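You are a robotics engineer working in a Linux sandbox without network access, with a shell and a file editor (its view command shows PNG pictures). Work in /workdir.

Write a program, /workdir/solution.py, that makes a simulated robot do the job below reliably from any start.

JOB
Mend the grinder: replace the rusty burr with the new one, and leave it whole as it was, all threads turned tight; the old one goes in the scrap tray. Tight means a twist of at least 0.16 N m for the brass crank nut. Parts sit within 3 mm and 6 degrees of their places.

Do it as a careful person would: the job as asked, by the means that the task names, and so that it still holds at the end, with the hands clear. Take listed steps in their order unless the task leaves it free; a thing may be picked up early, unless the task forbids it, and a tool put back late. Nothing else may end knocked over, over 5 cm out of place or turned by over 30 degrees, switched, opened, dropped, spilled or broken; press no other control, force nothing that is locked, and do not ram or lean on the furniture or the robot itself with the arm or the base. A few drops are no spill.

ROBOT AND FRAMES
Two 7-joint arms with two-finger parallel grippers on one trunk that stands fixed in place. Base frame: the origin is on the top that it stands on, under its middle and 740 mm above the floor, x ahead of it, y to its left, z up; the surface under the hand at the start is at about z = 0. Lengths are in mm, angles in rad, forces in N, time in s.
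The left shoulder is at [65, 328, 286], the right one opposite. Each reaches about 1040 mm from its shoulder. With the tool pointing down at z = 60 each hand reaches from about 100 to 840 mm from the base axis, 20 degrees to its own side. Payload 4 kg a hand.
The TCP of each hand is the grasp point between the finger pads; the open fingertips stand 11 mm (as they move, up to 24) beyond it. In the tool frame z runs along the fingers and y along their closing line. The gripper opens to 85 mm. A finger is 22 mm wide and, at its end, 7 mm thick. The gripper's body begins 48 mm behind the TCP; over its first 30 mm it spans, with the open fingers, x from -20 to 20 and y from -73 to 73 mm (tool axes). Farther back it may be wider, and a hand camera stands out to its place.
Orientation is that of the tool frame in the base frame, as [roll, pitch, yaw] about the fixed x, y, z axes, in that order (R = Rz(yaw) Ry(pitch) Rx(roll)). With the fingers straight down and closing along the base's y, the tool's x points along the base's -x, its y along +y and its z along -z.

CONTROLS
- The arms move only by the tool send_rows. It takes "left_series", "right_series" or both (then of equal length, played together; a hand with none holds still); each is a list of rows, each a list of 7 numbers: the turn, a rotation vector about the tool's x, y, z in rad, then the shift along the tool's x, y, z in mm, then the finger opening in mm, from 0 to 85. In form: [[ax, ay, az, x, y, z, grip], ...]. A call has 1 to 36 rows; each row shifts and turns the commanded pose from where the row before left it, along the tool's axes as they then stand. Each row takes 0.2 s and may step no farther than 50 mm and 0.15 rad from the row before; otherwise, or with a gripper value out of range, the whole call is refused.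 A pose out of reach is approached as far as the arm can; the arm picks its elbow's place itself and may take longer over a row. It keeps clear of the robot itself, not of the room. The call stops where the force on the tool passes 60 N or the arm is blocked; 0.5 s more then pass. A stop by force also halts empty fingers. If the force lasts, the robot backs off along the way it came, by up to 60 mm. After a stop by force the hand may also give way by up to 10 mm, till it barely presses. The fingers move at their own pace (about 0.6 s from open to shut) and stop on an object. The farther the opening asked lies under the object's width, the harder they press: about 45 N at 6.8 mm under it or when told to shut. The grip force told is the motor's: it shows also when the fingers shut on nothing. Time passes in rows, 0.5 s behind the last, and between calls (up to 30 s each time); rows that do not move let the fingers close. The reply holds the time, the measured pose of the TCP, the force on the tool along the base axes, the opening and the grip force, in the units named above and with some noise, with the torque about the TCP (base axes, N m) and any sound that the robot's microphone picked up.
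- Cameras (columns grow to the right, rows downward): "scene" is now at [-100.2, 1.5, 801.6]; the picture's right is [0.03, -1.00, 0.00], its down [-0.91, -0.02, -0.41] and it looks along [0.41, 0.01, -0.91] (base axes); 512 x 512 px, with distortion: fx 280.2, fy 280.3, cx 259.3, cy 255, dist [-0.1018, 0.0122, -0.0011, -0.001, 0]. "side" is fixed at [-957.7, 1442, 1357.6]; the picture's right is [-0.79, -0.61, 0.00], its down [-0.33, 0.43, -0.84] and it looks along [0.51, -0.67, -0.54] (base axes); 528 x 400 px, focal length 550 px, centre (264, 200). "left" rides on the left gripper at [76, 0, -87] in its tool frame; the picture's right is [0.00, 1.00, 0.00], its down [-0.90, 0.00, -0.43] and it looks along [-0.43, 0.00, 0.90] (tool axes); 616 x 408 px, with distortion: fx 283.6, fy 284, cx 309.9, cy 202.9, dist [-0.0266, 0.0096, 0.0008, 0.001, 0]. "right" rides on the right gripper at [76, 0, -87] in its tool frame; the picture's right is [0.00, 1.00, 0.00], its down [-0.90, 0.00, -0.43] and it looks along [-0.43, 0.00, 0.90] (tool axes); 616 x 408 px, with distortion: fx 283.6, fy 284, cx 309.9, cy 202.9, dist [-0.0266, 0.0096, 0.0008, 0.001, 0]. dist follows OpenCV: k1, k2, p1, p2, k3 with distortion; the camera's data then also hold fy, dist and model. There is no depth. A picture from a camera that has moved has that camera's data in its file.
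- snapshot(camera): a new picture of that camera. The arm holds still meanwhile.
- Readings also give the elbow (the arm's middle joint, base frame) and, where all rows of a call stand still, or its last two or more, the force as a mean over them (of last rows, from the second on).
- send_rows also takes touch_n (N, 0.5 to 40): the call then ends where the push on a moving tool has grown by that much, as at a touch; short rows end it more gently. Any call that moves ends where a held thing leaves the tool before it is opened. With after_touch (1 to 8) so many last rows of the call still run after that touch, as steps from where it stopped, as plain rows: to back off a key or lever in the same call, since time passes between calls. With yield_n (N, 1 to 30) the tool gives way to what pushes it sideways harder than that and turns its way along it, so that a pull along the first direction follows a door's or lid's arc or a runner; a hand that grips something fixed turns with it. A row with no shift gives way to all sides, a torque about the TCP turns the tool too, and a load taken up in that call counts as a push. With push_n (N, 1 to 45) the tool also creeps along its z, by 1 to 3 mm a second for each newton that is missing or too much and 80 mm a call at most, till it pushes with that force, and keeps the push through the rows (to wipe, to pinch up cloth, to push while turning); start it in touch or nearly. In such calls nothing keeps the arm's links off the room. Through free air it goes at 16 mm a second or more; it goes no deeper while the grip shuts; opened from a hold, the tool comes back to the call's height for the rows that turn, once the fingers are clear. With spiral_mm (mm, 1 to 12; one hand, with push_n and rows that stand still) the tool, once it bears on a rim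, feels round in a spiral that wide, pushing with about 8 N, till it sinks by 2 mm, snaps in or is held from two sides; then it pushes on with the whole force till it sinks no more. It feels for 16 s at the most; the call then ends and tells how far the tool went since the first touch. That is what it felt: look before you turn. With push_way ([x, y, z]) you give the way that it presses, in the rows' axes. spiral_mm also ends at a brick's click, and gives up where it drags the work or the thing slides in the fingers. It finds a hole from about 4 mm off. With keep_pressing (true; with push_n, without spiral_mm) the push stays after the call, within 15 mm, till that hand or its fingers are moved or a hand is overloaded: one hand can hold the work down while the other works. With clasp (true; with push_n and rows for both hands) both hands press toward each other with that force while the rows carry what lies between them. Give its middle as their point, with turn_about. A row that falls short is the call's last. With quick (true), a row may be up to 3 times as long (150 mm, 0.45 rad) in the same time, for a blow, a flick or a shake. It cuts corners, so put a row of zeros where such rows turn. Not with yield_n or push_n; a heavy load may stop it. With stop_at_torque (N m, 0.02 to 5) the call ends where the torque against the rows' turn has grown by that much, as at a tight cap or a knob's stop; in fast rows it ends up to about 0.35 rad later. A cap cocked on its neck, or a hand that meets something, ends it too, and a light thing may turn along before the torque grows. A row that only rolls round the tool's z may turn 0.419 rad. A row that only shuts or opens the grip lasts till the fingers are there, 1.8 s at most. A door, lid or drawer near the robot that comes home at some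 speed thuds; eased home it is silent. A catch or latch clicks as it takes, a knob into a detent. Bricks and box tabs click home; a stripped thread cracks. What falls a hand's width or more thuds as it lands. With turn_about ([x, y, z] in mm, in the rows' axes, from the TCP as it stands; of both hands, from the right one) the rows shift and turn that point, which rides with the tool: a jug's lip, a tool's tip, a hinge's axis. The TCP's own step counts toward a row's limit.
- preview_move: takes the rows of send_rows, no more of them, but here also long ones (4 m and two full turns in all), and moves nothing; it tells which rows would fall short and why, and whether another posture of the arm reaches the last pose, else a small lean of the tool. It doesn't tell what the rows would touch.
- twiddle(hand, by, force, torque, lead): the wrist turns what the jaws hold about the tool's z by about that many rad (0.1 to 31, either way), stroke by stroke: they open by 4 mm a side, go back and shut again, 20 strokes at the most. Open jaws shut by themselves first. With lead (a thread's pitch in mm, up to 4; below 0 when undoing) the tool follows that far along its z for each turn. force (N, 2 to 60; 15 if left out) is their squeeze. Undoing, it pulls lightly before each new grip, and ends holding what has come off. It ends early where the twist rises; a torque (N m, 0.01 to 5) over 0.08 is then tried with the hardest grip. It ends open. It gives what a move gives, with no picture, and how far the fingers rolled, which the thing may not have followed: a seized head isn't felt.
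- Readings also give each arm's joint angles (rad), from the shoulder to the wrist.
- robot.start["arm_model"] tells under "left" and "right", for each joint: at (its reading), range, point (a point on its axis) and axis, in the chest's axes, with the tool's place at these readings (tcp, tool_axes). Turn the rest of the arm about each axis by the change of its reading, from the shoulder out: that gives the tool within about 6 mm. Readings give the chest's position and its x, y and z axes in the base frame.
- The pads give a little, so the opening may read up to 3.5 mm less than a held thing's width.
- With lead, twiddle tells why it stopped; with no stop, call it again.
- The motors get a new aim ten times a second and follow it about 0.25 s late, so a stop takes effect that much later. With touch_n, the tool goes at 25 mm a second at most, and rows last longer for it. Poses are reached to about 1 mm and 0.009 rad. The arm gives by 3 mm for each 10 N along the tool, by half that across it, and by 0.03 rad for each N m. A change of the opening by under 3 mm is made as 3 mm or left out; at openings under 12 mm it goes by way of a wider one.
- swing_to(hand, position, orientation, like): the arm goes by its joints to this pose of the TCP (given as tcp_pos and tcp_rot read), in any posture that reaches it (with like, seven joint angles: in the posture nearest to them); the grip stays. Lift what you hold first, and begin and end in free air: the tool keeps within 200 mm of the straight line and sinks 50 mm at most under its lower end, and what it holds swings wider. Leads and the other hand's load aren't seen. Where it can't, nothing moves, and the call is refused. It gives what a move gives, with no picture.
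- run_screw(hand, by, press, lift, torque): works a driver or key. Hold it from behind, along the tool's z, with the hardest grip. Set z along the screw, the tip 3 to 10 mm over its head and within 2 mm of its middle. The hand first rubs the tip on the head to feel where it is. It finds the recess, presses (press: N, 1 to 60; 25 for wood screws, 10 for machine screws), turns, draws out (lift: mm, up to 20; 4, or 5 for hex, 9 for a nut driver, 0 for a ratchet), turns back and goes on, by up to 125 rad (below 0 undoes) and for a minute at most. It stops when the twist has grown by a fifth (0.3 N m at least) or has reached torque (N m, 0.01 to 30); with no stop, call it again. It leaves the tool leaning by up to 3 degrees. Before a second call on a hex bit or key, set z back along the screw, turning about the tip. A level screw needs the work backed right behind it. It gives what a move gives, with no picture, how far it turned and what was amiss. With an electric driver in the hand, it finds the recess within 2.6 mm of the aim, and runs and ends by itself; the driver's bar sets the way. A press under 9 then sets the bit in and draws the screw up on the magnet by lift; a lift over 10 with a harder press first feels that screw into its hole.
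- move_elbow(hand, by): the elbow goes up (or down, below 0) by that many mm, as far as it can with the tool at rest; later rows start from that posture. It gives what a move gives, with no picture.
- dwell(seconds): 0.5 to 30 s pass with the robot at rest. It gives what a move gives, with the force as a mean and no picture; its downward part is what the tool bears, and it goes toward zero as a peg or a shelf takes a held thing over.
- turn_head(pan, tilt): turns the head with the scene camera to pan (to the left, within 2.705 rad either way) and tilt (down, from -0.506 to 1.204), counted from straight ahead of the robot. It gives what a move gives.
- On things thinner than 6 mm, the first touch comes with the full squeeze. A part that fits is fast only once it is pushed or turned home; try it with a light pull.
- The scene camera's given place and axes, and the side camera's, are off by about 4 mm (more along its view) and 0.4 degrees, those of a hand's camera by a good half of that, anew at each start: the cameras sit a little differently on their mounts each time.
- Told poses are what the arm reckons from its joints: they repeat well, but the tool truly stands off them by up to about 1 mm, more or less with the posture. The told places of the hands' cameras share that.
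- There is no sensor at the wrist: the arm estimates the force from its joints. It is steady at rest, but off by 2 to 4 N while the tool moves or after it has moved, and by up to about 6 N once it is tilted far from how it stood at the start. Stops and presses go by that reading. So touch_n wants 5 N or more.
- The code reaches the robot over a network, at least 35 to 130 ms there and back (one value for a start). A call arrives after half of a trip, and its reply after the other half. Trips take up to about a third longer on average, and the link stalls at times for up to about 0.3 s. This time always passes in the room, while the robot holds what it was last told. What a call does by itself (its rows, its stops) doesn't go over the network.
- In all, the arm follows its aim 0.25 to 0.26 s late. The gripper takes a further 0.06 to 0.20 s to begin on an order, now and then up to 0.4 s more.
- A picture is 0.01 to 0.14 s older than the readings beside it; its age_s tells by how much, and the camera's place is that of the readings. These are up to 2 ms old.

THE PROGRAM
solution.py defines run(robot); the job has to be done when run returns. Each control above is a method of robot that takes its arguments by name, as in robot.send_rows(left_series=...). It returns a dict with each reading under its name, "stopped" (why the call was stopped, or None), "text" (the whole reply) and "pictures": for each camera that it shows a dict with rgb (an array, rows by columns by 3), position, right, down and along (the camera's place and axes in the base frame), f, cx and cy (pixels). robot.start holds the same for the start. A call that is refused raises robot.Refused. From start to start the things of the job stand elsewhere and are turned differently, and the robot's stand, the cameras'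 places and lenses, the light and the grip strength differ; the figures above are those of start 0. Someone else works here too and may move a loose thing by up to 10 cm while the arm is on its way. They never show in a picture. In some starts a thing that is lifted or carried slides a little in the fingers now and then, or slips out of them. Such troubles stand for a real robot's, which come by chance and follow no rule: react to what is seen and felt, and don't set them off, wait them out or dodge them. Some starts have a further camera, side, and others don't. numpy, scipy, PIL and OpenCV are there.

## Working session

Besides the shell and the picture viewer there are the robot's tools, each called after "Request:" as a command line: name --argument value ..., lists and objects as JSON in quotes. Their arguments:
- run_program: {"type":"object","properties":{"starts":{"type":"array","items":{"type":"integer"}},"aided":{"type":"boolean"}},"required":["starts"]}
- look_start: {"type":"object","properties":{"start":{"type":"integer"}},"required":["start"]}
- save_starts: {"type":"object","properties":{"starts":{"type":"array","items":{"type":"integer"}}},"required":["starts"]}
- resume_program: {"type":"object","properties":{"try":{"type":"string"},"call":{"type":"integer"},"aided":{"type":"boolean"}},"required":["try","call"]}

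Start 0 reads:
time_s: 0.0
left_tcp_pos: [417.9, 347.1, 373.7]
left_tcp_rot: [3.141, 0.002, -3.141]
left_ft_force: [0.1, 0.0, -0.2]
left_torque: [0.02, 0.02, 0.01]
left_gripper_width: 85.1
left_grip_force: 0.0
left_joint angles: [2.007, -0.576, 1.365, 1.56, 0.569, 1.689, 2.538]
left_elbow: [164.0, 528.9, 642.0]
right_tcp_pos: [375.7, -12.0, 336.6]
right_tcp_rot: [3.141, 0.0, -3.142]
right_ft_force: [0.2, -0.3, 0.1]
right_torque: [0.05, 0.04, -0.01]
right_gripper_width: 85.1
right_grip_force: 0.1
right_joint angles: [0.791, 0.328, 0.007, 1.363, -0.002, 1.45, 2.358]
right_elbow: [159.0, -236.9, 684.0]
chest position: [0.0, -0.0, 286.0]
chest axes: [[1.0, 0.0004, 0.0], [-0.0004, 1.0, 0.0], [0.0, 0.0, 1.0]]
head pan, tilt: [0.026, 1.154]
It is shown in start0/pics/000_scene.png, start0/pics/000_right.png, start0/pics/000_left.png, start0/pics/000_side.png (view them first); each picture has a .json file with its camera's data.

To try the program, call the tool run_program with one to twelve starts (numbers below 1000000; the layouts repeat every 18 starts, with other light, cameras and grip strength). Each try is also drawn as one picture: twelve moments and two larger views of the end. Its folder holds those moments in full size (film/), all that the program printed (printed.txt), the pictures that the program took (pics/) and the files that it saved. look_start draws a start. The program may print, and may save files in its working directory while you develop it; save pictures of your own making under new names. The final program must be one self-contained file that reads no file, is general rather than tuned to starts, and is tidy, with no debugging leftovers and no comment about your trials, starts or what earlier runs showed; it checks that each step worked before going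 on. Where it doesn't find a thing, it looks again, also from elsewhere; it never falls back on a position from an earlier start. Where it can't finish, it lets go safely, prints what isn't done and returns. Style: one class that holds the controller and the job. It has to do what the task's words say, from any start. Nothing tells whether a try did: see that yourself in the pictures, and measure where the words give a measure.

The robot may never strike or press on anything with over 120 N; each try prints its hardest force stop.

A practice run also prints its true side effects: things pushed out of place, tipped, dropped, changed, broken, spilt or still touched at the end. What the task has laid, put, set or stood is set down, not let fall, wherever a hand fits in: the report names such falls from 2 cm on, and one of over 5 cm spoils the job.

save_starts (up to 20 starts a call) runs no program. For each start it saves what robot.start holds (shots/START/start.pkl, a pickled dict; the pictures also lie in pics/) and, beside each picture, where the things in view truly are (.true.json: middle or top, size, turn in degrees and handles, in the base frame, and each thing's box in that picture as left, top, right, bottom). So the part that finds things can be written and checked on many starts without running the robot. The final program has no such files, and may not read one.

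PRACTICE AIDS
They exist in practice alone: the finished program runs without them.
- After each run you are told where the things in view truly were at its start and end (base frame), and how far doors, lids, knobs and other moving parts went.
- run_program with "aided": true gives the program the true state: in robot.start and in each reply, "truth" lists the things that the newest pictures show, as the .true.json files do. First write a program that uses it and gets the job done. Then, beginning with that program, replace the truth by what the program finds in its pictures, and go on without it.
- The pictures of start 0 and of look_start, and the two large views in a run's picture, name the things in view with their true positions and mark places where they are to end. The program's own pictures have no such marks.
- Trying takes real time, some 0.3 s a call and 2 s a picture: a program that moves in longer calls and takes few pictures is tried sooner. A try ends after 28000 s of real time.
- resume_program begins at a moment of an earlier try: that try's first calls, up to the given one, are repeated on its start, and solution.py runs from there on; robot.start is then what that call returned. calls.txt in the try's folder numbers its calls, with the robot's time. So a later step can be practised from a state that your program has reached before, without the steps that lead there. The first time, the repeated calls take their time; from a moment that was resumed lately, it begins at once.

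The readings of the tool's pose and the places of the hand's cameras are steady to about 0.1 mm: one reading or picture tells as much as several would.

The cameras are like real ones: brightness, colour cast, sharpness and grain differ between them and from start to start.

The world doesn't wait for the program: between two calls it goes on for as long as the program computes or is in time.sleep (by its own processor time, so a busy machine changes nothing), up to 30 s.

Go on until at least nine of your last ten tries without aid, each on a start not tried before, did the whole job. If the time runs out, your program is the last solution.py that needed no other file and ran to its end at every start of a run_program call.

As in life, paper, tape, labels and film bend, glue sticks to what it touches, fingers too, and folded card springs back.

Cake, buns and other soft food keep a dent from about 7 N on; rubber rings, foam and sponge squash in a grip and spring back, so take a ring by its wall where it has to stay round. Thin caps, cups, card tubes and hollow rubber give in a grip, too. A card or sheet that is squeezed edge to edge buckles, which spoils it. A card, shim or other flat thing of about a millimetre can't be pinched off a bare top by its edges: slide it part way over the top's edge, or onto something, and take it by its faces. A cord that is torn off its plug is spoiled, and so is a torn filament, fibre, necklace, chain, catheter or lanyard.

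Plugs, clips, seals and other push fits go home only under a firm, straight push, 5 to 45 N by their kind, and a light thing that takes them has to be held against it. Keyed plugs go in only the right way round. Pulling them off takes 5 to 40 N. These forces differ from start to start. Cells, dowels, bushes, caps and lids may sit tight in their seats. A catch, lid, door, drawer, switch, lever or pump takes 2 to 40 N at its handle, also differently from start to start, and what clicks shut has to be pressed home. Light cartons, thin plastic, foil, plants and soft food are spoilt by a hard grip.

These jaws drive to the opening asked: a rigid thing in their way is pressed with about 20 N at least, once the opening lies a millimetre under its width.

```bash
cd /workdir; ls -laR . | head -50; cat start0/pics/*.json; nproc; free -g; python3 -c "import cv2, scipy, numpy; print(cv2.__version__, scipy.__version__, numpy.__version__)"
```

```text
.:
total 16
drwxr-xr-x  4 agent agent 4096 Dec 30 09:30 .
drwxr-xr-x 22 root  root  4096 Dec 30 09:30 ..
drwxr-xr-x  2 agent agent 4096 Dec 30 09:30 pics
drwxr-xr-x  3 agent agent 4096 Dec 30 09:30 start0

./pics:
total 8
drwxr-xr-x 2 agent agent 4096 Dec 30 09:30 .
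drwxr-xr-x 4 agent agent 4096 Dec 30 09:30 ..

./start0:
total 12
drwxr-xr-x 3 agent agent 4096 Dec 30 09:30 .
drwxr-xr-x 4 agent agent 4096 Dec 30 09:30 ..
drwxr-xr-x 2 agent agent 4096 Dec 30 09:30 pics

./start0/pics:
total 1308
drwxr-xr-x 2 agent agent   4096 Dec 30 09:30 .
drwxr-xr-x 3 agent agent   4096 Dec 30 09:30 ..
-rw-r--r-- 1 agent agent    267 Jan  1  1970 000_left.json
-rw-r--r-- 1 agent agent 277771 Jan  1  1970 000_left.png
-rw-r--r-- 1 agent agent    270 Jan  1  1970 000_right.json
-rw-r--r-- 1 agent agent 294339 Jan  1  1970 000_right.png
-rw-r--r-- 1 agent agent    273 Jan  1  1970 000_scene.json
-rw-r--r-- 1 agent agent 379045 Jan  1  1970 000_scene.png
-rw-r--r-- 1 agent agent    199 Jan  1  1970 000_side.json
-rw-r--r-- 1 agent agent 358812 Jan  1  1970 000_side.png
{"position": [343.1, 345.8, 461.1], "right": [-0.0008, 1.0, -0.0], "down": [0.9011, 0.0007, 0.4336], "along": [0.4336, 0.0003, -0.9011], "f": 283.6, "cx": 309.9, "cy": 202.9, "fy": 284.0, "dist": [-0.0266, 0.0096, 0.0008, 0.001, 0], "model": "radial", "age_s": 0.043}{"position": [299.9, -12.6, 424.2], "right": [-0.0006, 1.0, 0.0015], "down": [0.9019, -0.0001, 0.4318], "along": [0.4319, 0.0016, -0.9019], "f": 283.6, "cx": 309.9, "cy": 202.9, "fy": 284.0, "dist": [-0.0266, 0.0096, 0.0008, 0.001, 0], "model": "radial", "age_s": 0.027}{"position": [-100.2, 1.5, 801.6], "right": [0.0258, -0.9997, 0.0], "down": [-0.9138, -0.0236, -0.4056], "along": [0.4054, 0.0105, -0.9141], "f": 280.2, "cx": 259.3, "cy": 255.0, "fy": 280.3, "dist": [-0.1018, 0.0122, -0.0011, -0.001, 0], "model": "radial", "age_s": 0.026}{"position": [-957.7, 1442.0, 1357.6], "right": [-0.7914, -0.6113, 0.0], "down": [-0.3304, 0.4277, -0.8414], "along": [0.5143, -0.6659, -0.5404], "f": 549.5, "cx": 264.0, "cy": 200.0, "age_s":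 0.038}2
               total        used        free      shared  buff/cache   available
Mem:               3           0           3           0           0           3
Swap:              0           0           0
4.12.0 1.16.1 2.3.5
```

View /workdir/start0/pics/000_scene.png

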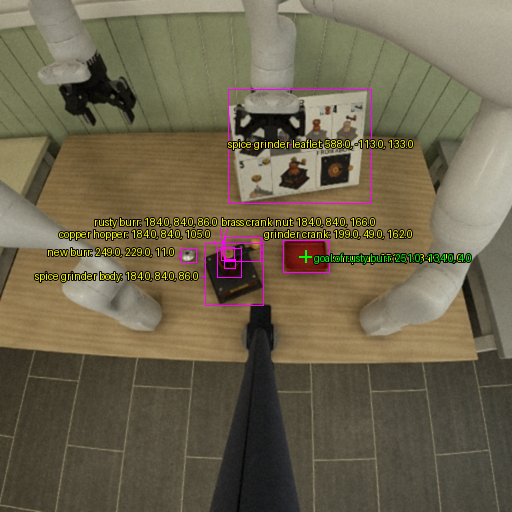

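View /workdir/start0/pics/000_right.png

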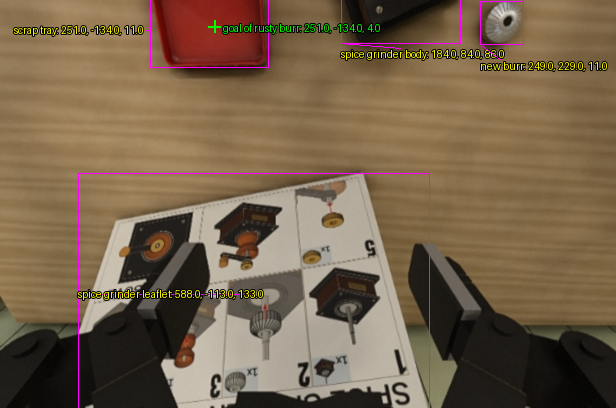

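View /workdir/start0/pics/000_left.png

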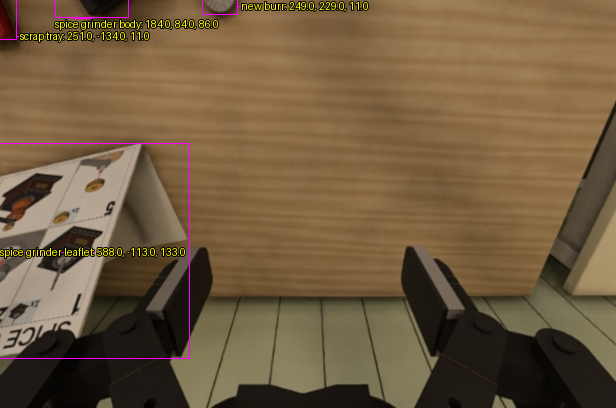

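View /workdir/start0/pics/000_side.png

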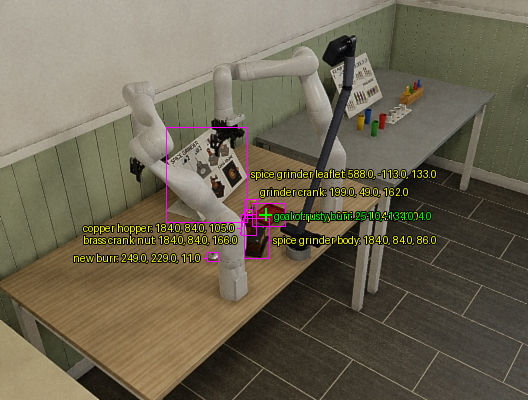

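Request:
save_starts --starts '[0,1,2,3,4,5,6,7,8,9,10,11,12,13,14,15,16,17]'

```text
shots/0: start.pkl, pics/000_scene.true.json, pics/000_right.true.json, pics/000_left.true.json, pics/000_side.true.json
shots/1: start.pkl, pics/000_scene.true.json, pics/000_right.true.json, pics/000_left.true.json, pics/000_side.true.json
shots/2: start.pkl, pics/000_scene.true.json, pics/000_right.true.json, pics/000_left.true.json, pics/000_side.true.json
shots/3: start.pkl, pics/000_scene.true.json, pics/000_right.true.json, pics/000_left.true.json, pics/000_side.true.json
shots/4: start.pkl, pics/000_scene.true.json, pics/000_right.true.json, pics/000_left.true.json, pics/000_side.true.json
shots/5: start.pkl, pics/000_scene.true.json, pics/000_right.true.json, pics/000_left.true.json, pics/000_side.true.json
shots/6: start.pkl, pics/000_scene.true.json, pics/000_right.true.json, pics/000_left.true.json, pics/000_side.true.json
shots/7: start.pkl, pics/000_scene.true.json, pics/000_right.true.json, pics/000_left.true.json, pics/000_side.true.json
shots/8: start.pkl, pics/000_scene.true.json, pics/000_right.true.json, pics/000_left.true.json, pics/000_side.true.json
shots/9: start.pkl, pics/000_scene.true.json, pics/000_right.true.json, pics/000_left.true.json, pics/000_side.true.json
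shots/10: start.pkl, pics/000_scene.true.json, pics/000_right.true.json, pics/000_left.true.json, pics/000_side.true.json
shots/11: start.pkl, pics/000_scene.true.json, pics/000_right.true.json, pics/000_left.true.json, pics/000_side.true.json
shots/12: start.pkl, pics/000_scene.true.json, pics/000_right.true.json, pics/000_left.true.json, pics/000_side.true.json
shots/13: start.pkl, pics/000_scene.true.json, pics/000_right.true.json, pics/000_left.true.json, pics/000_side.true.json
shots/14: start.pkl, pics/000_scene.true.json, pics/000_right.true.json, pics/000_left.true.json, pics/000_side.true.json
shots/15: start.pkl, pics/000_scene.true.json, pics/000_right.true.json, pics/000_left.true.json, pics/000_side.true.json
shots/16: start.pkl, pics/000_scene.true.json, pics/000_right.true.json, pics/000_left.true.json, pics/000_side.true.json
shots/17: start.pkl, pics/000_scene.true.json, pics/000_right.true.json, pics/000_left.true.json, pics/000_side.true.json
```

```bash
cd /workdir; ls shots/0 shots/0/pics; cat shots/0/pics/000_scene.true.json; echo; python3 -c "
import pickle
s=pickle.load(open('shots/0/start.pkl','rb'))
for k,v in s.items():
    if k=='pictures':
        for c,p in v.items(): print(c,{a:(b if a!='rgb' else b.shape) for a,b in p.items()})
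    else: print(k,repr(v))
"
```

```text
shots/0:
pics
start.pkl

shots/0/pics:
000_left.json
000_left.png
000_left.true.json
000_right.json
000_right.png
000_right.true.json
000_scene.json
000_scene.png
000_scene.true.json
000_side.json
000_side.png
000_side.true.json
{"time_s": 0.0, "things": [{"name": "spice grinder body", "centre": [184.0, 84.0, 86.0], "size": [136.0, 136.0, 172.0], "yaw": -66.0, "tilt": 0, "foot_top_z": [0.0, 172.0], "box": [205, 243, 263, 305]}, {"name": "new burr", "centre": [249.0, 229.0, 11.0], "size": [44.0, 44.0, 22.0], "yaw": -115.0, "tilt": 0, "foot_top_z": [0.0, 22.0], "box": [181, 248, 196, 262]}, {"name": "copper hopper", "centre": [184.0, 84.0, 105.0], "size": [58.0, 58.0, 66.0], "yaw": -66.0, "tilt": 0, "foot_top_z": [72.0, 138.0], "box": [217, 248, 241, 277]}, {"name": "grinder crank", "centre": [199.0, 49.0, 162.0], "size": [96.0, 24.0, 40.0], "yaw": -66.0, "tilt": 4, "foot_top_z": [139.0, 185.0], "box": [225, 237, 260, 261]}, {"name": "brass crank nut", "centre": [184.0, 84.0, 166.0], "size": [30.0, 30.0, 15.0], "yaw": -66.0, "tilt": 0, "foot_top_z": [158.0, 173.0], "box": [221, 247, 234, 260]}, {"name": "rusty burr", "centre": [184.0, 84.0, 86.0], "size": [44.0, 44.0, 22.0], "yaw": -66.0, "tilt": 0, "foot_top_z": [75.0, 97.0], "box": [224, 259, 235, 268]}, {"name": "scrap tray", "top": [251.0, -134.0, 4.0], "size": [116.0, 86.0], "yaw": -89.0}, {"name": "spice grinder leaflet", "centre": [588.0, -113.0, 133.0], "size": [420.0, 193.0, 265.0], "yaw": -78.0, "tilt": 0, "foot_top_z": [0.0, 265.0], "box": [228, 89, 371, 203]}, {"name": "scrap tray", "centre": [251.0, -134.0, 11.0], "size": [130.0, 100.0, 22.0], "yaw": -89.0, "tilt": 0, "foot_top_z": [0.0, 22.0], "box": [283, 240, 329, 272]}]}
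stopped None
text 'time_s: 0.0\nleft_tcp_pos: [417.9, 347.1, 373.7]\nleft_tcp_rot: [3.141, 0.002, -3.141]\nleft_ft_force: [0.1, 0.0, -0.2]\nleft_torque: [0.02, 0.02, 0.01]\nleft_gripper_width: 85.1\nleft_grip_force: 0.0\nleft_joint angles: [2.007, -0.576, 1.365, 1.56, 0.569, 1.689, 2.538]\nleft_elbow: [164.0, 528.9, 642.0]\nright_tcp_pos: [375.7, -12.0, 336.6]\nright_tcp_rot: [3.141, 0.0, -3.142]\nright_ft_force: [0.2, -0.3, 0.1]\nright_torque: [0.05, 0.04, -0.01]\nright_gripper_width: 85.1\nright_grip_force: 0.1\nright_joint angles: [0.791, 0.328, 0.007, 1.363, -0.002, 1.45, 2.358]\nright_elbow: [159.0, -236.9, 684.0]\nchest position: [0.0, -0.0, 286.0]\nchest axes: [[1.0, 0.0004, 0.0], [-0.0004, 1.0, 0.0], [0.0, 0.0, 1.0]]\nhead pan, tilt: [0.026, 1.154]'
time_s 0.0
left_tcp_pos [417.9, 347.1, 373.7]
left_tcp_rot [3.141, 0.002, -3.141]
left_ft_force [0.1, 0.0, -0.2]
left_torque [0.02, 0.02, 0.01]
left_gripper_width 85.1
left_grip_force 0.0
left_joint angles [2.007, -0.576, 1.365, 1.56, 0.569, 1.689, 2.538]
left_elbow [164.0, 528.9, 642.0]
right_tcp_pos [375.7, -12.0, 336.6]
right_tcp_rot [3.141, 0.0, -3.142]
right_ft_force [0.2, -0.3, 0.1]
right_torque [0.05, 0.04, -0.01]
right_gripper_width 85.1
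right_grip_force 0.1
right_joint angles [0.791, 0.328, 0.007, 1.363, -0.002, 1.45, 2.358]
right_elbow [159.0, -236.9, 684.0]
chest position [0.0, -0.0, 286.0]
chest axes [[1.0, 0.0004, 0.0], [-0.0004, 1.0, 0.0], [0.0, 0.0, 1.0]]
head pan, tilt [0.026, 1.154]
scene {'position': array([-100.2,    1.5,  801.6]), 'right': array([ 0.0258, -0.9997,  0.    ]), 'down': array([-0.9138, -0.0236, -0.4056]), 'along': array([ 0.4054,  0.0105, -0.9141]), 'f': 280.2, 'cx': 259.3, 'cy': 255.0, 'fy': 280.3, 'dist': array([-0.1018,  0.0122, -0.0011, -0.001 ,  0.    ]), 'model': 'radial', 'age_s': 0.026, 'rgb': (512, 512, 3)}
right {'position': array([299.9, -12.6, 424.2]), 'right': array([-6.0e-04,  1.0e+00,  1.5e-03]), 'down': array([ 9.019e-01, -1.000e-04,  4.318e-01]), 'along': array([ 0.4319,  0.0016, -0.9019]), 'f': 283.6, 'cx': 309.9, 'cy': 202.9, 'fy': 284.0, 'dist': array([-0.0266,  0.0096,  0.0008,  0.001 ,  0.    ]), 'model': 'radial', 'age_s': 0.027, 'rgb': (408, 616, 3)}
left {'position': array([343.1, 345.8, 461.1]), 'right': array([-8.e-04,  1.e+00, -0.e+00]), 'down': array([9.011e-01, 7.000e-04, 4.336e-01]), 'along': array([ 4.336e-01,  3.000e-04, -9.011e-01]), 'f': 283.6, 'cx': 309.9, 'cy': 202.9, 'fy': 284.0, 'dist': array([-0.0266,  0.0096,  0.0008,  0.001 ,  0.    ]), 'model': 'radial', 'age_s': 0.043, 'rgb': (408, 616, 3)}
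side {'position': array([-957.7, 1442. , 1357.6]), 'right': array([-0.7914, -0.6113,  0.    ]), 'down': array([-0.3304,  0.4277, -0.8414]), 'along': array([ 0.5143, -0.6659, -0.5404]), 'f': 549.5, 'cx': 264.0, 'cy': 200.0, 'age_s': 0.038, 'rgb': (400, 528, 3)}
arm_model {'left': {'at': [2.00748, -0.57648, 1.36555, 1.5598, 0.5681, 1.6893, 2.53823], 'range': [[-3.05433, 3.05433], [-2.19911, 2.19911], [-3.05433, 3.05433], [0.03491, 2.53073], [-3.05433, 3.05433], [-2.04204, 2.04204], [-3.05433, 3.05433]], 'point': [[60.0, 330.0, -128.3], [64.9, 327.7, 0.0], [119.2, 429.0, 176.4], [164.3, 528.7, 356.2], [331.2, 407.1, 384.7], [417.7, 347.2, 397.4], [418.0, 347.0, 229.9]], 'axis': [[0.0, 0.0, -1.0], [0.9062, -0.4229, 0.0], [0.2305, 0.494, 0.8383], [0.5318, 0.6576, -0.5337], [0.8174, -0.5634, 0.1203], [0.5675, 0.8234, 0.0005], [0.002, -0.0008, -1.0]], 'slides': [False, False, False, False, False, False, False], 'tcp': [418.2, 346.9, 87.9], 'tool_axes': [[-1.0, 0.0001, -0.002], [0.0001, 1.0, -0.0008], [0.002, -0.0008, -1.0]]}, 'right': {'at': [0.79046, 0.32812, 0.00716, 1.36328, -0.00262, 1.44967, 2.35811], 'range': [[-3.05433, 3.05433], [-2.19911, 2.19911], [-3.05433, 3.05433], [0.03491, 2.53073], [-3.05433, 3.05433], [-2.04204, 2.04204], [-3.05433, 3.05433]], 'point': [[60.0, -330.0, -128.3], [63.8, -333.8, 0.0], [116.0, -290.1, 199.2], [159.2, -237.4, 398.3], [301.3, -86.9, 373.3], [375.7, -12.5, 360.5], [375.6, -12.3, 193.1]], 'axis': [[0.0, 0.0, 1.0], [-0.7107, 0.7035, 0.0], [-0.2267, -0.229, -0.9467], [-0.7059, 0.7083, -0.0023], [-0.7034, -0.7006, 0.1203], [-0.7057, 0.7086, 0.0003], [-0.0002, -0.0005, 1.0]], 'slides': [False, False, False, False, False, False, False], 'tcp': [375.6, -12.3, 51.0], 'tool_axes': [[-1.0, 0.0001, -0.0002], [0.0001, 1.0, 0.0005], [0.0002, 0.0005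, -1.0]]}}
```

```bash
cd /workdir; python3 -c "
import pickle,json
for i in range(18):
    s=pickle.load(open(f'shots/{i}/start.pkl','rb'))
    print(i, list(s['pictures']), s['left_tcp_pos'], s['right_tcp_pos'], s['chest position'] if 'chest position' in s else None, s['pictures']['scene']['position'])
    t=json.load(open(f'shots/{i}/pics/000_scene.true.json'))
    for o in (t if isinstance(t,list) else t.get('things',t)):
        print('    ',o)
" | cut -c1-260 | head -120
```

```text
0 ['scene', 'right', 'left', 'side'] [417.9, 347.1, 373.7] [375.7, -12.0, 336.6] [0.0, -0.0, 286.0] [-100.2    1.5  801.6]
     {'name': 'spice grinder body', 'centre': [184.0, 84.0, 86.0], 'size': [136.0, 136.0, 172.0], 'yaw': -66.0, 'tilt': 0, 'foot_top_z': [0.0, 172.0], 'box': [205, 243, 263, 305]}
     {'name': 'new burr', 'centre': [249.0, 229.0, 11.0], 'size': [44.0, 44.0, 22.0], 'yaw': -115.0, 'tilt': 0, 'foot_top_z': [0.0, 22.0], 'box': [181, 248, 196, 262]}
     {'name': 'copper hopper', 'centre': [184.0, 84.0, 105.0], 'size': [58.0, 58.0, 66.0], 'yaw': -66.0, 'tilt': 0, 'foot_top_z': [72.0, 138.0], 'box': [217, 248, 241, 277]}
     {'name': 'grinder crank', 'centre': [199.0, 49.0, 162.0], 'size': [96.0, 24.0, 40.0], 'yaw': -66.0, 'tilt': 4, 'foot_top_z': [139.0, 185.0], 'box': [225, 237, 260, 261]}
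     {'name': 'brass crank nut', 'centre': [184.0, 84.0, 166.0], 'size': [30.0, 30.0, 15.0], 'yaw': -66.0, 'tilt': 0, 'foot_top_z': [158.0, 173.0], 'box': [221, 247, 234, 260]}
     {'name': 'rusty burr', 'centre': [184.0, 84.0, 86.0], 'size': [44.0, 44.0, 22.0], 'yaw': -66.0, 'tilt': 0, 'foot_top_z': [75.0, 97.0], 'box': [224, 259, 235, 268]}
     {'name': 'scrap tray', 'top': [251.0, -134.0, 4.0], 'size': [116.0, 86.0], 'yaw': -89.0}
     {'name': 'spice grinder leaflet', 'centre': [588.0, -113.0, 133.0], 'size': [420.0, 193.0, 265.0], 'yaw': -78.0, 'tilt': 0, 'foot_top_z': [0.0, 265.0], 'box': [228, 89, 371, 203]}
     {'name': 'scrap tray', 'centre': [251.0, -134.0, 11.0], 'size': [130.0, 100.0, 22.0], 'yaw': -89.0, 'tilt': 0, 'foot_top_z': [0.0, 22.0], 'box': [283, 240, 329, 272]}
1 ['scene', 'right', 'left', 'side'] [456.7, 54.1, 402.1] [364.5, -280.7, 404.3] [-0.1, 0.1, 285.8] [-87.8  -3.5 813.8]
     {'name': 'spice grinder body', 'centre': [476.0, -102.0, 86.0], 'size': [136.0, 136.0, 172.0], 'yaw': 13.0, 'tilt': 0, 'foot_top_z': [0.0, 172.0], 'box': [256, 220, 304, 272]}
     {'name': 'new burr', 'centre': [267.0, 9.0, 11.0], 'size': [44.0, 44.0, 22.0], 'yaw': -152.0, 'tilt': 0, 'foot_top_z': [0.0, 22.0], 'box': [242, 301, 257, 316]}
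     {'name': 'copper hopper', 'centre': [476.0, -102.0, 105.0], 'size': [58.0, 58.0, 66.0], 'yaw': 13.0, 'tilt': 0, 'foot_top_z': [72.0, 138.0], 'box': [272, 222, 291, 247]}
     {'name': 'grinder crank', 'centre': [513.0, -94.0, 162.0], 'size': [96.0, 24.0, 40.0], 'yaw': 13.0, 'tilt': 4, 'foot_top_z': [139.0, 185.0], 'box': [271, 201, 285, 229]}
     {'name': 'brass crank nut', 'centre': [476.0, -102.0, 166.0], 'size': [30.0, 30.0, 15.0], 'yaw': 13.0, 'tilt': 0, 'foot_top_z': [158.0, 173.0], 'box': [277, 217, 287, 226]}
     {'name': 'rusty burr', 'centre': [476.0, -102.0, 86.0], 'size': [44.0, 44.0, 22.0], 'yaw': 13.0, 'tilt': 0, 'foot_top_z': [75.0, 97.0]}
     {'name': 'scrap tray', 'top': [734.0, -197.0, 4.0], 'size': [116.0, 86.0], 'yaw': -17.0}
2 ['scene', 'right', 'left', 'side'] [366.6, 80.6, 428.8] [456.2, -295.5, 370.6] [0.1, 0.1, 285.8] [-76.1 -23.9 838.4]
     {'name': 'spice grinder body', 'centre': [561.0, -195.0, 86.0], 'size': [136.0, 136.0, 172.0], 'yaw': 0.0, 'tilt': 0, 'foot_top_z': [0.0, 172.0], 'box': [230, 294, 280, 351]}
     {'name': 'new burr', 'centre': [605.0, 6.0, 11.0], 'size': [44.0, 44.0, 22.0], 'yaw': 63.0, 'tilt': 0, 'foot_top_z': [0.0, 22.0], 'box': [187, 326, 200, 339]}
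     {'name': 'copper hopper', 'centre': [561.0, -195.0, 105.0], 'size': [58.0, 58.0, 66.0], 'yaw': 0.0, 'tilt': 0, 'foot_top_z': [72.0, 138.0], 'box': [244, 297, 263, 322]}
     {'name': 'grinder crank', 'centre': [600.0, -195.0, 162.0], 'size': [96.0, 24.0, 40.0], 'yaw': 0.0, 'tilt': 4, 'foot_top_z': [139.0, 185.0], 'box': [244, 276, 257, 303]}
     {'name': 'brass crank nut', 'centre': [561.0, -195.0, 166.0], 'size': [30.0, 30.0, 15.0], 'yaw': 0.0, 'tilt': 0, 'foot_top_z': [158.0, 173.0], 'box': [249, 291, 258, 300]}
     {'name': 'rusty burr', 'centre': [561.0, -195.0, 86.0], 'size': [44.0, 44.0, 22.0], 'yaw': 0.0, 'tilt': 0, 'foot_top_z': [75.0, 97.0]}
     {'name': 'scrap tray', 'top': [750.0, -151.0, 4.0], 'size': [116.0, 86.0], 'yaw': -27.0}
3 ['scene', 'right', 'left', 'side'] [364.6, 93.1, 385.2] [453.9, -298.8, 334.8] [0.0, 0.2, 285.8] [-94.5 -18.  808.9]
     {'name': 'spice grinder body', 'centre': [422.0, -109.0, 86.0], 'size': [136.0, 136.0, 172.0], 'yaw': -13.0, 'tilt': 0, 'foot_top_z': [0.0, 172.0], 'box': [221, 208, 267, 263]}
     {'name': 'new burr', 'centre': [212.0, -30.0, 11.0], 'size': [44.0, 44.0, 22.0], 'yaw': 146.0, 'tilt': 0, 'foot_top_z': [0.0, 22.0], 'box': [226, 304, 242, 321]}
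     {'name': 'copper hopper', 'centre': [422.0, -109.0, 105.0], 'size': [58.0, 58.0, 66.0], 'yaw': -13.0, 'tilt': 0, 'foot_top_z': [72.0, 138.0], 'box': [231, 209, 253, 238]}
     {'name': 'grinder crank', 'centre': [459.0, -117.0, 162.0], 'size': [96.0, 24.0, 40.0], 'yaw': -13.0, 'tilt': 4, 'foot_top_z': [139.0, 185.0], 'box': [236, 183, 246, 219]}
     {'name': 'brass crank nut', 'centre': [422.0, -109.0, 166.0], 'size': [30.0, 30.0, 15.0], 'yaw': -13.0, 'tilt': 0, 'foot_top_z': [158.0, 173.0], 'box': [235, 204, 247, 215]}
     {'name': 'rusty burr', 'centre': [422.0, -109.0, 86.0], 'size': [44.0, 44.0, 22.0], 'yaw': -13.0, 'tilt': 0, 'foot_top_z': [75.0, 97.0]}
     {'name': 'scrap tray', 'top': [604.0, -63.0, 4.0], 'size': [116.0, 86.0], 'yaw': 24.0}
     {'name': 'scrap tray', 'centre': [604.0, -63.0, 11.0], 'size': [130.0, 100.0, 22.0], 'yaw': 24.0, 'tilt': 0, 'foot_top_z': [0.0, 22.0], 'box': [195, 182, 239, 221]}
4 ['scene', 'right', 'left', 'side'] [542.8, 29.6, 331.0] [358.5, -287.5, 345.6] [-0.0, 0.0, 285.9] [-82.2 -30.3 830.3]
     {'name': 'spice grinder body', 'centre': [537.0, -209.0, 86.0], 'size': [136.0, 136.0, 172.0], 'yaw': -3.0, 'tilt': 0, 'foot_top_z': [0.0, 172.0], 'box': [219, 266, 268, 320]}
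     {'name': 'new burr', 'centre': [491.0, -90.0, 11.0], 'size': [44.0, 44.0, 22.0], 'yaw': -62.0, 'tilt': 0, 'foot_top_z': [0.0, 22.0], 'box': [207, 313, 220, 327]}
     {'name': 'copper hopper', 'centre': [537.0, -209.0, 105.0], 'size': [58.0, 58.0, 66.0], 'yaw': -3.0, 'tilt': 0, 'foot_top_z': [72.0, 138.0], 'box': [232, 268, 251, 293]}
     {'name': 'grinder crank', 'centre': [575.0, -211.0, 162.0], 'size': [96.0, 24.0, 40.0], 'yaw': -3.0, 'tilt': 4, 'foot_top_z': [139.0, 185.0], 'box': [231, 248, 245, 275]}
     {'name': 'brass crank nut', 'centre': [537.0, -209.0, 166.0], 'size': [30.0, 30.0, 15.0], 'yaw': -3.0, 'tilt': 0, 'foot_top_z': [158.0, 173.0], 'box': [236, 263, 246, 272]}
     {'name': 'rusty burr', 'centre': [537.0, -209.0, 86.0], 'size': [44.0, 44.0, 22.0], 'yaw': -3.0, 'tilt': 0, 'foot_top_z': [75.0, 97.0]}
     {'name': 'scrap tray', 'top': [825.0, -56.0, 4.0], 'size': [116.0, 86.0], 'yaw': 8.0}
     {'name': 'spice grinder leaflet', 'centre': [730.0, 181.0, 133.0], 'size': [420.0, 193.0, 265.0], 'yaw': 6.0, 'tilt': 0, 'foot_top_z': [0.0, 265.0], 'box': [78, 206, 165, 349]}
     {'name': 'scrap tray', 'centre': [825.0, -56.0, 11.0], 'size': [130.0, 100.0, 22.0], 'yaw': 8.0, 'tilt': 0, 'foot_top_z': [0.0, 22.0], 'box': [167, 242, 201, 272]}
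5 ['scene', 'right', 'left', 'side'] [453.7, 74.7, 357.0] [410.8, -206.9, 369.8] [-0.1, -0.0, 285.9] [-81.2  -6.2 822.8]
     {'name': 'spice grinder body', 'centre': [628.0, -125.0, 86.0], 'size': [136.0, 136.0, 172.0], 'yaw': 13.0, 'tilt': 0, 'foot_top_z': [0.0, 172.0], 'box': [254, 222, 301, 275]}
     {'name': 'new burr', 'centre': [695.0, 25.0, 11.0], 'size': [44.0, 44.0, 22.0], 'yaw': 155.0, 'tilt': 0, 'foot_top_z': [0.0, 22.0], 'box': [230, 240, 242, 250]}
     {'name': 'copper hopper', 'centre': [628.0, -125.0, 105.0], 'size': [58.0, 58.0, 66.0], 'yaw': 13.0, 'tilt': 0, 'foot_top_z': [72.0, 138.0], 'box': [270, 225, 288, 249]}
     {'name': 'grinder crank', 'centre': [665.0, -116.0, 162.0], 'size': [96.0, 24.0, 40.0], 'yaw': 13.0, 'tilt': 4, 'foot_top_z': [139.0, 185.0], 'box': [268, 205, 283, 231]}
     {'name': 'brass crank nut', 'centre': [628.0, -125.0, 166.0], 'size': [30.0, 30.0, 15.0], 'yaw': 13.0, 'tilt': 0, 'foot_top_z': [158.0, 173.0], 'box': [275, 219, 284, 228]}
     {'name': 'scrap tray', 'top': [807.0, -100.0, 4.0], 'size': [116.0, 86.0], 'yaw': 11.0}
6 ['scene', 'right', 'left', 'side'] [454.3, 77.9, 387.9] [373.6, -268.2, 341.3] [-0.0, -0.1, 285.8] [-90.4  -3.3 810.8]
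     {'name': 'spice grinder body', 'centre': [389.0, -122.0, 86.0], 'size': [136.0, 136.0, 172.0], 'yaw': -11.0, 'tilt': 0, 'foot_top_z': [0.0, 172.0], 'box': [263, 229, 305, 278]}
     {'name': 'new burr', 'centre': [231.0, 6.0, 11.0], 'size': [44.0, 44.0, 22.0], 'yaw': -150.0, 'tilt': 0, 'foot_top_z': [0.0, 22.0], 'box': [243, 295, 257, 310]}
     {'name': 'copper hopper', 'centre': [389.0, -122.0, 105.0], 'size': [58.0, 58.0, 66.0], 'yaw': -11.0, 'tilt': 0, 'foot_top_z': [72.0, 138.0], 'box': [278, 230, 298, 255]}
     {'name': 'grinder crank', 'centre': [426.0, -130.0, 162.0], 'size': [96.0, 24.0, 40.0], 'yaw': -11.0, 'tilt': 4, 'foot_top_z': [139.0, 185.0], 'box': [285, 208, 295, 238]}
     {'name': 'brass crank nut', 'centre': [389.0, -122.0, 166.0], 'size': [30.0, 30.0, 15.0], 'yaw': -11.0, 'tilt': 0, 'foot_top_z': [158.0, 173.0], 'box': [284, 226, 295, 236]}
     {'name': 'rusty burr', 'centre': [389.0, -122.0, 86.0], 'size': [44.0, 44.0, 22.0], 'yaw': -11.0, 'tilt': 0, 'foot_top_z': [75.0, 97.0]}
     {'name': 'scrap tray', 'top': [638.0, -75.0, 4.0], 'size': [116.0, 86.0], 'yaw': 31.0}
     {'name': 'spice grinder leaflet', 'centre': [611.0, 148.0, 133.0], 'size': [420.0, 193.0, 265.0], 'yaw': -1.0, 'tilt': 0, 'foot_top_z': [0.0, 265.0], 'box': [171, 121, 237, 260]}
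7 ['scene', 'right', 'left', 'side'] [366.8, 81.1, 406.5] [459.5, -290.6, 342.9] [0.1, -0.0, 285.9] [-91.1 -21.1 813.5]
     {'name': 'spice grinder body', 'centre': [449.0, -68.0, 86.0], 'size': [136.0, 136.0, 172.0], 'yaw': 1.0, 'tilt': 0, 'foot_top_z': [0.0, 172.0], 'box': [194, 224, 248, 283]}
     {'name': 'new burr', 'centre': [608.0, 46.0, 11.0], 'size': [44.0, 44.0, 22.0], 'yaw': 41.0, 'tilt': 0, 'foot_top_z': [0.0, 22.0], 'box': [170, 223, 184, 235]}
     {'name': 'copper hopper', 'centre': [449.0, -68.0, 105.0], 'size': [58.0, 58.0, 66.0], 'yaw': 1.0, 'tilt': 0, 'foot_top_z': [72.0, 138.0], 'box': [206, 225, 228, 254]}
     {'name': 'grinder crank', 'centre': [487.0, -67.0, 162.0], 'size': [96.0, 24.0, 40.0], 'yaw': 1.0, 'tilt': 4, 'foot_top_z': [139.0, 185.0], 'box': [204, 202, 220, 234]}
     {'name': 'brass crank nut', 'centre': [449.0, -68.0, 166.0], 'size': [30.0, 30.0, 15.0], 'yaw': 1.0, 'tilt': 0, 'foot_top_z': [158.0, 173.0], 'box': [209, 221, 221, 231]}
     {'name': 'rusty burr', 'centre': [449.0, -68.0, 86.0], 'size': [44.0, 44.0, 22.0], 'yaw': 1.0, 'tilt': 0, 'foot_top_z': [75.0, 97.0]}
     {'name': 'scrap tray', 'top': [677.0, -192.0, 4.0], 'size': [116.0, 86.0], 'yaw': 39.0}
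     {'name': 'scrap tray', 'centre': [677.0, -192.0, 11.0], 'size': [130.0, 100.0, 22.0], 'yaw': 39.0, 'tilt': 0, 'foot_top_z': [0.0, 22.0], 'box': [218, 183, 262, 215]}
8 ['scene', 'right', 'left', 'side'] [455.4, 67.1, 413.1] [347.4, -300.5, 366.2] [-0.0, 0.1, 285.8] [-90.  -24.7 816.1]
     {'name': 'spice grinder body', 'centre': [375.0, -170.0, 86.0], 'size': [136.0, 136.0, 172.0], 'yaw': -13.0, 'tilt': 0, 'foot_top_z': [0.0, 172.0], 'box': [232, 250, 281, 306]}
     {'name': 'new burr', 'centre': [493.0, -26.0, 11.0], 'size': [44.0, 44.0, 22.0], 'yaw': 106.0, 'tilt': 0, 'foot_top_z': [0.0, 22.0], 'box': [194, 260, 209, 273]}
     {'name': 'copper hopper', 'centre': [375.0, -170.0, 105.0], 'size': [58.0, 58.0, 66.0], 'yaw': -13.0, 'tilt': 0, 'foot_top_z': [72.0, 138.0], 'box': [245, 252, 266, 279]}
     {'name': 'grinder crank', 'centre': [413.0, -178.0, 162.0], 'size': [96.0, 24.0, 40.0], 'yaw': -13.0, 'tilt': 4, 'foot_top_z': [139.0, 185.0], 'box': [248, 226, 259, 260]}
     {'name': 'brass crank nut', 'centre': [375.0, -170.0, 166.0], 'size': [30.0, 30.0, 15.0], 'yaw': -13.0, 'tilt': 0, 'foot_top_z': [158.0, 173.0], 'box': [250, 246, 261, 258]}
     {'name': 'rusty burr', 'centre': [375.0, -170.0, 86.0], 'size': [44.0, 44.0, 22.0], 'yaw': -13.0, 'tilt': 0, 'foot_top_z': [75.0, 97.0]}
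     {'name': 'scrap tray', 'top': [659.0, -65.0, 4.0], 'size': [116.0, 86.0], 'yaw': -35.0}
     {'name': 'spice grinder leaflet', 'centre': [672.0, 153.0, 133.0], 'size': [420.0, 193.0, 265.0], 'yaw': -7.0, 'tilt': 0, 'foot_top_z': [0.0, 265.0], 'box': [82, 156, 172, 300]}
9 ['scene', 'right', 'left', 'side'] [369.5, 72.8, 372.5] [309.8, -212.5, 395.6] [-0.1, -0.3, 285.8] [-83.7 -15.1 821. ]
     {'name': 'spice grinder body', 'centre': [581.0, -185.0, 86.0], 'size': [136.0, 136.0, 172.0], 'yaw': 45.0, 'tilt': 0, 'foot_top_z': [0.0, 172.0], 'box': [243, 221, 295, 278]}
     {'name': 'new burr', 'centre': [406.0, 41.0, 11.0], 'size': [44.0, 44.0, 22.0], 'yaw': 175.0, 'tilt': 0, 'foot_top_z': [0.0, 22.0], 'box': [203, 302, 218, 317]}
     {'name': 'copper hopper', 'centre': [581.0, -185.0, 105.0], 'size': [58.0, 58.0, 66.0], 'yaw': 45.0, 'tilt': 0, 'foot_top_z': [72.0, 138.0], 'box': [261, 225, 280, 249]}
     {'name': 'grinder crank', 'centre': [608.0, -158.0, 162.0], 'size': [96.0, 24.0, 40.0], 'yaw': 45.0, 'tilt': 4, 'foot_top_z': [139.0, 185.0], 'box': [247, 211, 274, 231]}
     {'name': 'brass crank nut', 'centre': [581.0, -185.0, 166.0], 'size': [30.0, 30.0, 15.0], 'yaw': 45.0, 'tilt': 0, 'foot_top_z': [158.0, 173.0], 'box': [266, 219, 276, 228]}
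     {'name': 'scrap tray', 'top': [729.0, 1.0, 4.0], 'size': [116.0, 86.0], 'yaw': 4.0}
10 ['scene', 'right', 'left', 'side'] [366.1, 87.4, 331.9] [470.6, -272.6, 337.8] [0.2, -0.1, 286.0] [-80.3   4.  824.1]
     {'name': 'spice grinder body', 'centre': [694.0, -185.0, 86.0], 'size': [136.0, 136.0, 172.0], 'yaw': -12.0, 'tilt': 0, 'foot_top_z': [0.0, 172.0], 'box': [295, 219, 332, 266]}
     {'name': 'new burr', 'centre': [532.0, -42.0, 11.0], 'size': [44.0, 44.0, 22.0], 'yaw': -3.0, 'tilt': 0, 'foot_top_z': [0.0, 22.0], 'box': [273, 275, 285, 287]}
     {'name': 'copper hopper', 'centre': [694.0, -185.0, 105.0], 'size': [58.0, 58.0, 66.0], 'yaw': -12.0, 'tilt': 0, 'foot_top_z': [72.0, 138.0], 'box': [309, 221, 327, 243]}
     {'name': 'grinder crank', 'centre': [731.0, -193.0, 162.0], 'size': [96.0, 24.0, 40.0], 'yaw': -12.0, 'tilt': 4, 'foot_top_z': [139.0, 185.0], 'box': [316, 205, 326, 227]}
     {'name': 'brass crank nut', 'centre': [694.0, -185.0, 166.0], 'size': [30.0, 30.0, 15.0], 'yaw': -12.0, 'tilt': 0, 'foot_top_z': [158.0, 173.0], 'box': [316, 216, 325, 224]}
     {'name': 'scrap tray', 'top': [915.0, -80.0, 4.0], 'size': [116.0, 86.0], 'yaw': -22.0}
11 ['scene', 'right', 'left', 'side'] [364.2, 91.7, 370.8] [311.1, -211.3, 427.4] [0.0, -0.1, 285.7] [-83.4 -25.  825.3]
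     {'name': 'spice grinder body', 'centre': [482.0, -149.0, 86.0], 'size': [136.0, 136.0, 172.0], 'yaw': -41.0, 'tilt': 0, 'foot_top_z': [0.0, 172.0], 'box': [215, 263, 266, 317]}
     {'name': 'new burr', 'centre': [432.0, -1.0, 11.0], 'size': [44.0, 44.0, 22.0], 'yaw': 177.0, 'tilt': 0, 'foot_top_z': [0.0, 22.0], 'box': [195, 312, 208, 325]}
     {'name': 'copper hopper', 'centre': [482.0, -149.0, 105.0], 'size': [58.0, 58.0, 66.0], 'yaw': -41.0, 'tilt': 0, 'foot_top_z': [72.0, 138.0], 'box': [230, 265, 248, 289]}
     {'name': 'grinder crank', 'centre': [511.0, -174.0, 162.0], 'size': [96.0, 24.0, 40.0], 'yaw': -41.0, 'tilt': 4, 'foot_top_z': [139.0, 185.0], 'box': [236, 244, 253, 272]}
     {'name': 'brass crank nut', 'centre': [482.0, -149.0, 166.0], 'size': [30.0, 30.0, 15.0], 'yaw': -41.0, 'tilt': 0, 'foot_top_z': [158.0, 173.0], 'box': [234, 260, 244, 269]}
     {'name': 'rusty burr', 'centre': [482.0, -149.0, 86.0], 'size': [44.0, 44.0, 22.0], 'yaw': -41.0, 'tilt': 0, 'foot_top_z': [75.0, 97.0]}
     {'name': 'scrap tray', 'top': [703.0, -23.0, 4.0], 'size': [116.0, 86.0], 'yaw': 34.0}
     {'name': 'spice grinder leaflet', 'centre': [638.0, 204.0, 133.0], 'size': [420.0, 193.0, 265.0], 'yaw': 9.0, 'tilt': 0, 'foot_top_z': [0.0, 265.0], 'box': [87, 210, 178, 347]}
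12 ['scene', 'right', 'left', 'side'] [351.4, 134.6, 431.0] [407.9, -212.2, 398.2] [0.0, -0.1, 285.9] [-90.7 -10.5 811.3]
     {'name': 'spice grinder body', 'centre': [562.0, -32.0, 86.0], 'size': [136.0, 136.0, 172.0], 'yaw': 58.0, 'tilt': 0, 'foot_top_z': [0.0, 172.0], 'box': [212, 184, 264, 241]}
     {'name': 'new burr', 'centre': [413.0, 87.0, 11.0], 'size': [44.0, 44.0, 22.0], 'yaw': 80.0, 'tilt': 0, 'foot_top_z': [0.0, 22.0], 'box': [199, 253, 214, 268]}
     {'name': 'copper hopper', 'centre': [562.0, -32.0, 105.0], 'size': [58.0, 58.0, 66.0], 'yaw': 58.0, 'tilt': 0, 'foot_top_z': [72.0, 138.0], 'box': [226, 187, 246, 213]}
     {'name': 'grinder crank', 'centre': [582.0, 0.0, 162.0], 'size': [96.0, 24.0, 40.0], 'yaw': 58.0, 'tilt': 4, 'foot_top_z': [139.0, 185.0], 'box': [209, 174, 239, 193]}
     {'name': 'brass crank nut', 'centre': [562.0, -32.0, 166.0], 'size': [30.0, 30.0, 15.0], 'yaw': 58.0, 'tilt': 0, 'foot_top_z': [158.0, 173.0], 'box': [230, 181, 240, 190]}
     {'name': 'rusty burr', 'centre': [562.0, -32.0, 86.0], 'size': [44.0, 44.0, 22.0], 'yaw': 58.0, 'tilt': 0, 'foot_top_z': [75.0, 97.0]}
     {'name': 'scrap tray', 'top': [803.0, -92.0, 4.0], 'size': [116.0, 86.0], 'yaw': 35.0}
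13 ['scene', 'right', 'left', 'side'] [346.6, 146.0, 427.3] [420.3, -185.6, 358.7] [0.1, 0.0, 285.8] [-8.180e+01 -3.000e-01  8.216e+02]
     {'name': 'spice grinder body', 'centre': [591.0, -3.0, 86.0], 'size': [136.0, 136.0, 172.0], 'yaw': -37.0, 'tilt': 0, 'foot_top_z': [0.0, 172.0], 'box': [235, 229, 283, 280]}
     {'name': 'new burr', 'centre': [366.0, -82.0, 11.0], 'size': [44.0, 44.0, 22.0], 'yaw': 32.0, 'tilt': 0, 'foot_top_z': [0.0, 22.0], 'box': [276, 304, 289, 317]}
     {'name': 'copper hopper', 'centre': [591.0, -3.0, 105.0], 'size': [58.0, 58.0, 66.0], 'yaw': -37.0, 'tilt': 0, 'foot_top_z': [72.0, 138.0], 'box': [251, 232, 267, 254]}
     {'name': 'grinder crank', 'centre': [621.0, -26.0, 162.0], 'size': [96.0, 24.0, 40.0], 'yaw': -37.0, 'tilt': 4, 'foot_top_z': [139.0, 185.0], 'box': [256, 215, 275, 237]}
     {'name': 'brass crank nut', 'centre': [591.0, -3.0, 166.0], 'size': [30.0, 30.0, 15.0], 'yaw': -37.0, 'tilt': 0, 'foot_top_z': [158.0, 173.0], 'box': [254, 226, 263, 234]}
     {'name': 'scrap tray', 'top': [802.0, -142.0, 4.0], 'size': [116.0, 86.0], 'yaw': 94.0}
14 ['scene', 'right', 'left', 'side'] [388.6, 245.8, 385.2] [455.4, -67.4, 385.3] [0.2, -0.1, 285.8] [-101.8   -4.5  800.3]
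     {'name': 'spice grinder body', 'centre': [245.0, 66.0, 86.0], 'size': [136.0, 136.0, 172.0], 'yaw': -65.0, 'tilt': 0, 'foot_top_z': [0.0, 172.0], 'box': [205, 223, 257, 278]}
     {'name': 'new burr', 'centre': [162.0, 206.0, 11.0], 'size': [44.0, 44.0, 22.0], 'yaw': 7.0, 'tilt': 0, 'foot_top_z': [0.0, 22.0], 'box': [184, 271, 198, 285]}
```

```bash
cd /workdir; python3 -c "
import pickle,json,glob
for i in range(18):
    s=pickle.load(open(f'shots/{i}/start.pkl','rb'))
    d={}
    for f in glob.glob(f'shots/{i}/pics/*.true.json'):
        for o in json.load(open(f))['things']:
            d[o['name']]=(o.get('centre',o.get('top'))[:2],o['yaw'])
    print(i,{k.split()[-1]:v for k,v in d.items() if k in('spice grinder body','new burr','scrap tray','spice grinder leaflet')}, s['head pan, tilt'])
import cv2,numpy as np
ims=[cv2.imread(f'shots/{i}/pics/000_scene.png') for i in range(18)]
cv2.imwrite('/tmp/m1.png',np.vstack([np.hstack(ims[0:3]),np.hstack(ims[3:6]),np.hstack(ims[6:9])]))
cv2.imwrite('/tmp/m2.png',np.vstack([np.hstack(ims[9:12]),np.hstack(ims[12:15]),np.hstack(ims[15:18])]))
"
```

```text
0 {'body': ([184.0, 84.0], -66.0), 'burr': ([249.0, 229.0], -115.0), 'tray': ([251.0, -134.0], -89.0), 'leaflet': ([588.0, -113.0], -78.0)} [0.026, 1.154]
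1 {'body': ([476.0, -102.0], 13.0), 'burr': ([267.0, 9.0], -152.0), 'tray': ([734.0, -197.0], -17.0)} [-0.051, 0.969]
2 {'body': ([561.0, -195.0], 0.0), 'burr': ([605.0, 6.0], 63.0), 'tray': ([750.0, -151.0], -27.0)} [-0.278, 0.663]
3 {'body': ([422.0, -109.0], -13.0), 'burr': ([212.0, -30.0], 146.0), 'tray': ([604.0, -63.0], 24.0)} [-0.269, 1.038]
4 {'body': ([537.0, -209.0], -3.0), 'burr': ([491.0, -90.0], -62.0), 'tray': ([825.0, -56.0], 8.0), 'leaflet': ([730.0, 181.0], 6.0)} [-0.372, 0.756]
5 {'body': ([628.0, -125.0], 13.0), 'burr': ([695.0, 25.0], 155.0), 'tray': ([807.0, -100.0], 11.0)} [-0.079, 0.85]
6 {'body': ([389.0, -122.0], -11.0), 'burr': ([231.0, 6.0], -150.0), 'tray': ([638.0, -75.0], 31.0), 'leaflet': ([611.0, 148.0], -1.0)} [-0.047, 1.011]
7 {'body': ([449.0, -68.0], 1.0), 'burr': ([608.0, 46.0], 41.0), 'tray': ([677.0, -192.0], 39.0)} [-0.298, 0.972]
8 {'body': ([375.0, -170.0], -13.0), 'burr': ([493.0, -26.0], 106.0), 'tray': ([659.0, -65.0], -35.0), 'leaflet': ([672.0, 153.0], -7.0)} [-0.34, 0.937]
9 {'body': ([581.0, -185.0], 45.0), 'burr': ([406.0, 41.0], 175.0), 'tray': ([729.0, 1.0], 4.0)} [-0.195, 0.873]
10 {'body': ([694.0, -185.0], -12.0), 'burr': ([532.0, -42.0], -3.0), 'tray': ([915.0, -80.0], -22.0)} [0.049, 0.834]
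11 {'body': ([482.0, -149.0], -41.0), 'burr': ([432.0, -1.0], 177.0), 'tray': ([703.0, -23.0], 34.0), 'leaflet': ([638.0, 204.0], 9.0)} [-0.316, 0.819]
12 {'body': ([562.0, -32.0], 58.0), 'burr': ([413.0, 87.0], 80.0), 'tray': ([803.0, -92.0], 35.0)} [-0.15, 1.004]
13 {'body': ([591.0, -3.0], -37.0), 'burr': ([366.0, -82.0], 32.0), 'tray': ([802.0, -142.0], 94.0)} [-0.003, 0.864]
14 {'body': ([245.0, 66.0], -65.0), 'burr': ([162.0, 206.0], 7.0), 'tray': ([313.0, -183.0], -93.0), 'leaflet': ([565.0, -216.0], -89.0)} [-0.077, 1.175]
15 {'body': ([617.0, 143.0], 172.0), 'burr': ([730.0, -99.0], -74.0), 'tray': ([433.0, 102.0], 145.0), 'leaflet': ([428.0, -198.0], -163.0)} [0.141, 0.911]
16 {'body': ([460.0, -60.0], 33.0), 'burr': ([277.0, -129.0], -171.0), 'tray': ([808.0, -179.0], 3.0)} [-0.19, 0.887]
17 {'body': ([544.0, -137.0], 56.0), 'burr': ([395.0, 109.0], -134.0), 'tray': ([757.0, 5.0], -30.0), 'leaflet': ([746.0, 251.0], 17.0)} [0.093, 0.948]
```

View /tmp/m1.png

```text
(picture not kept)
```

View /tmp/m2.png

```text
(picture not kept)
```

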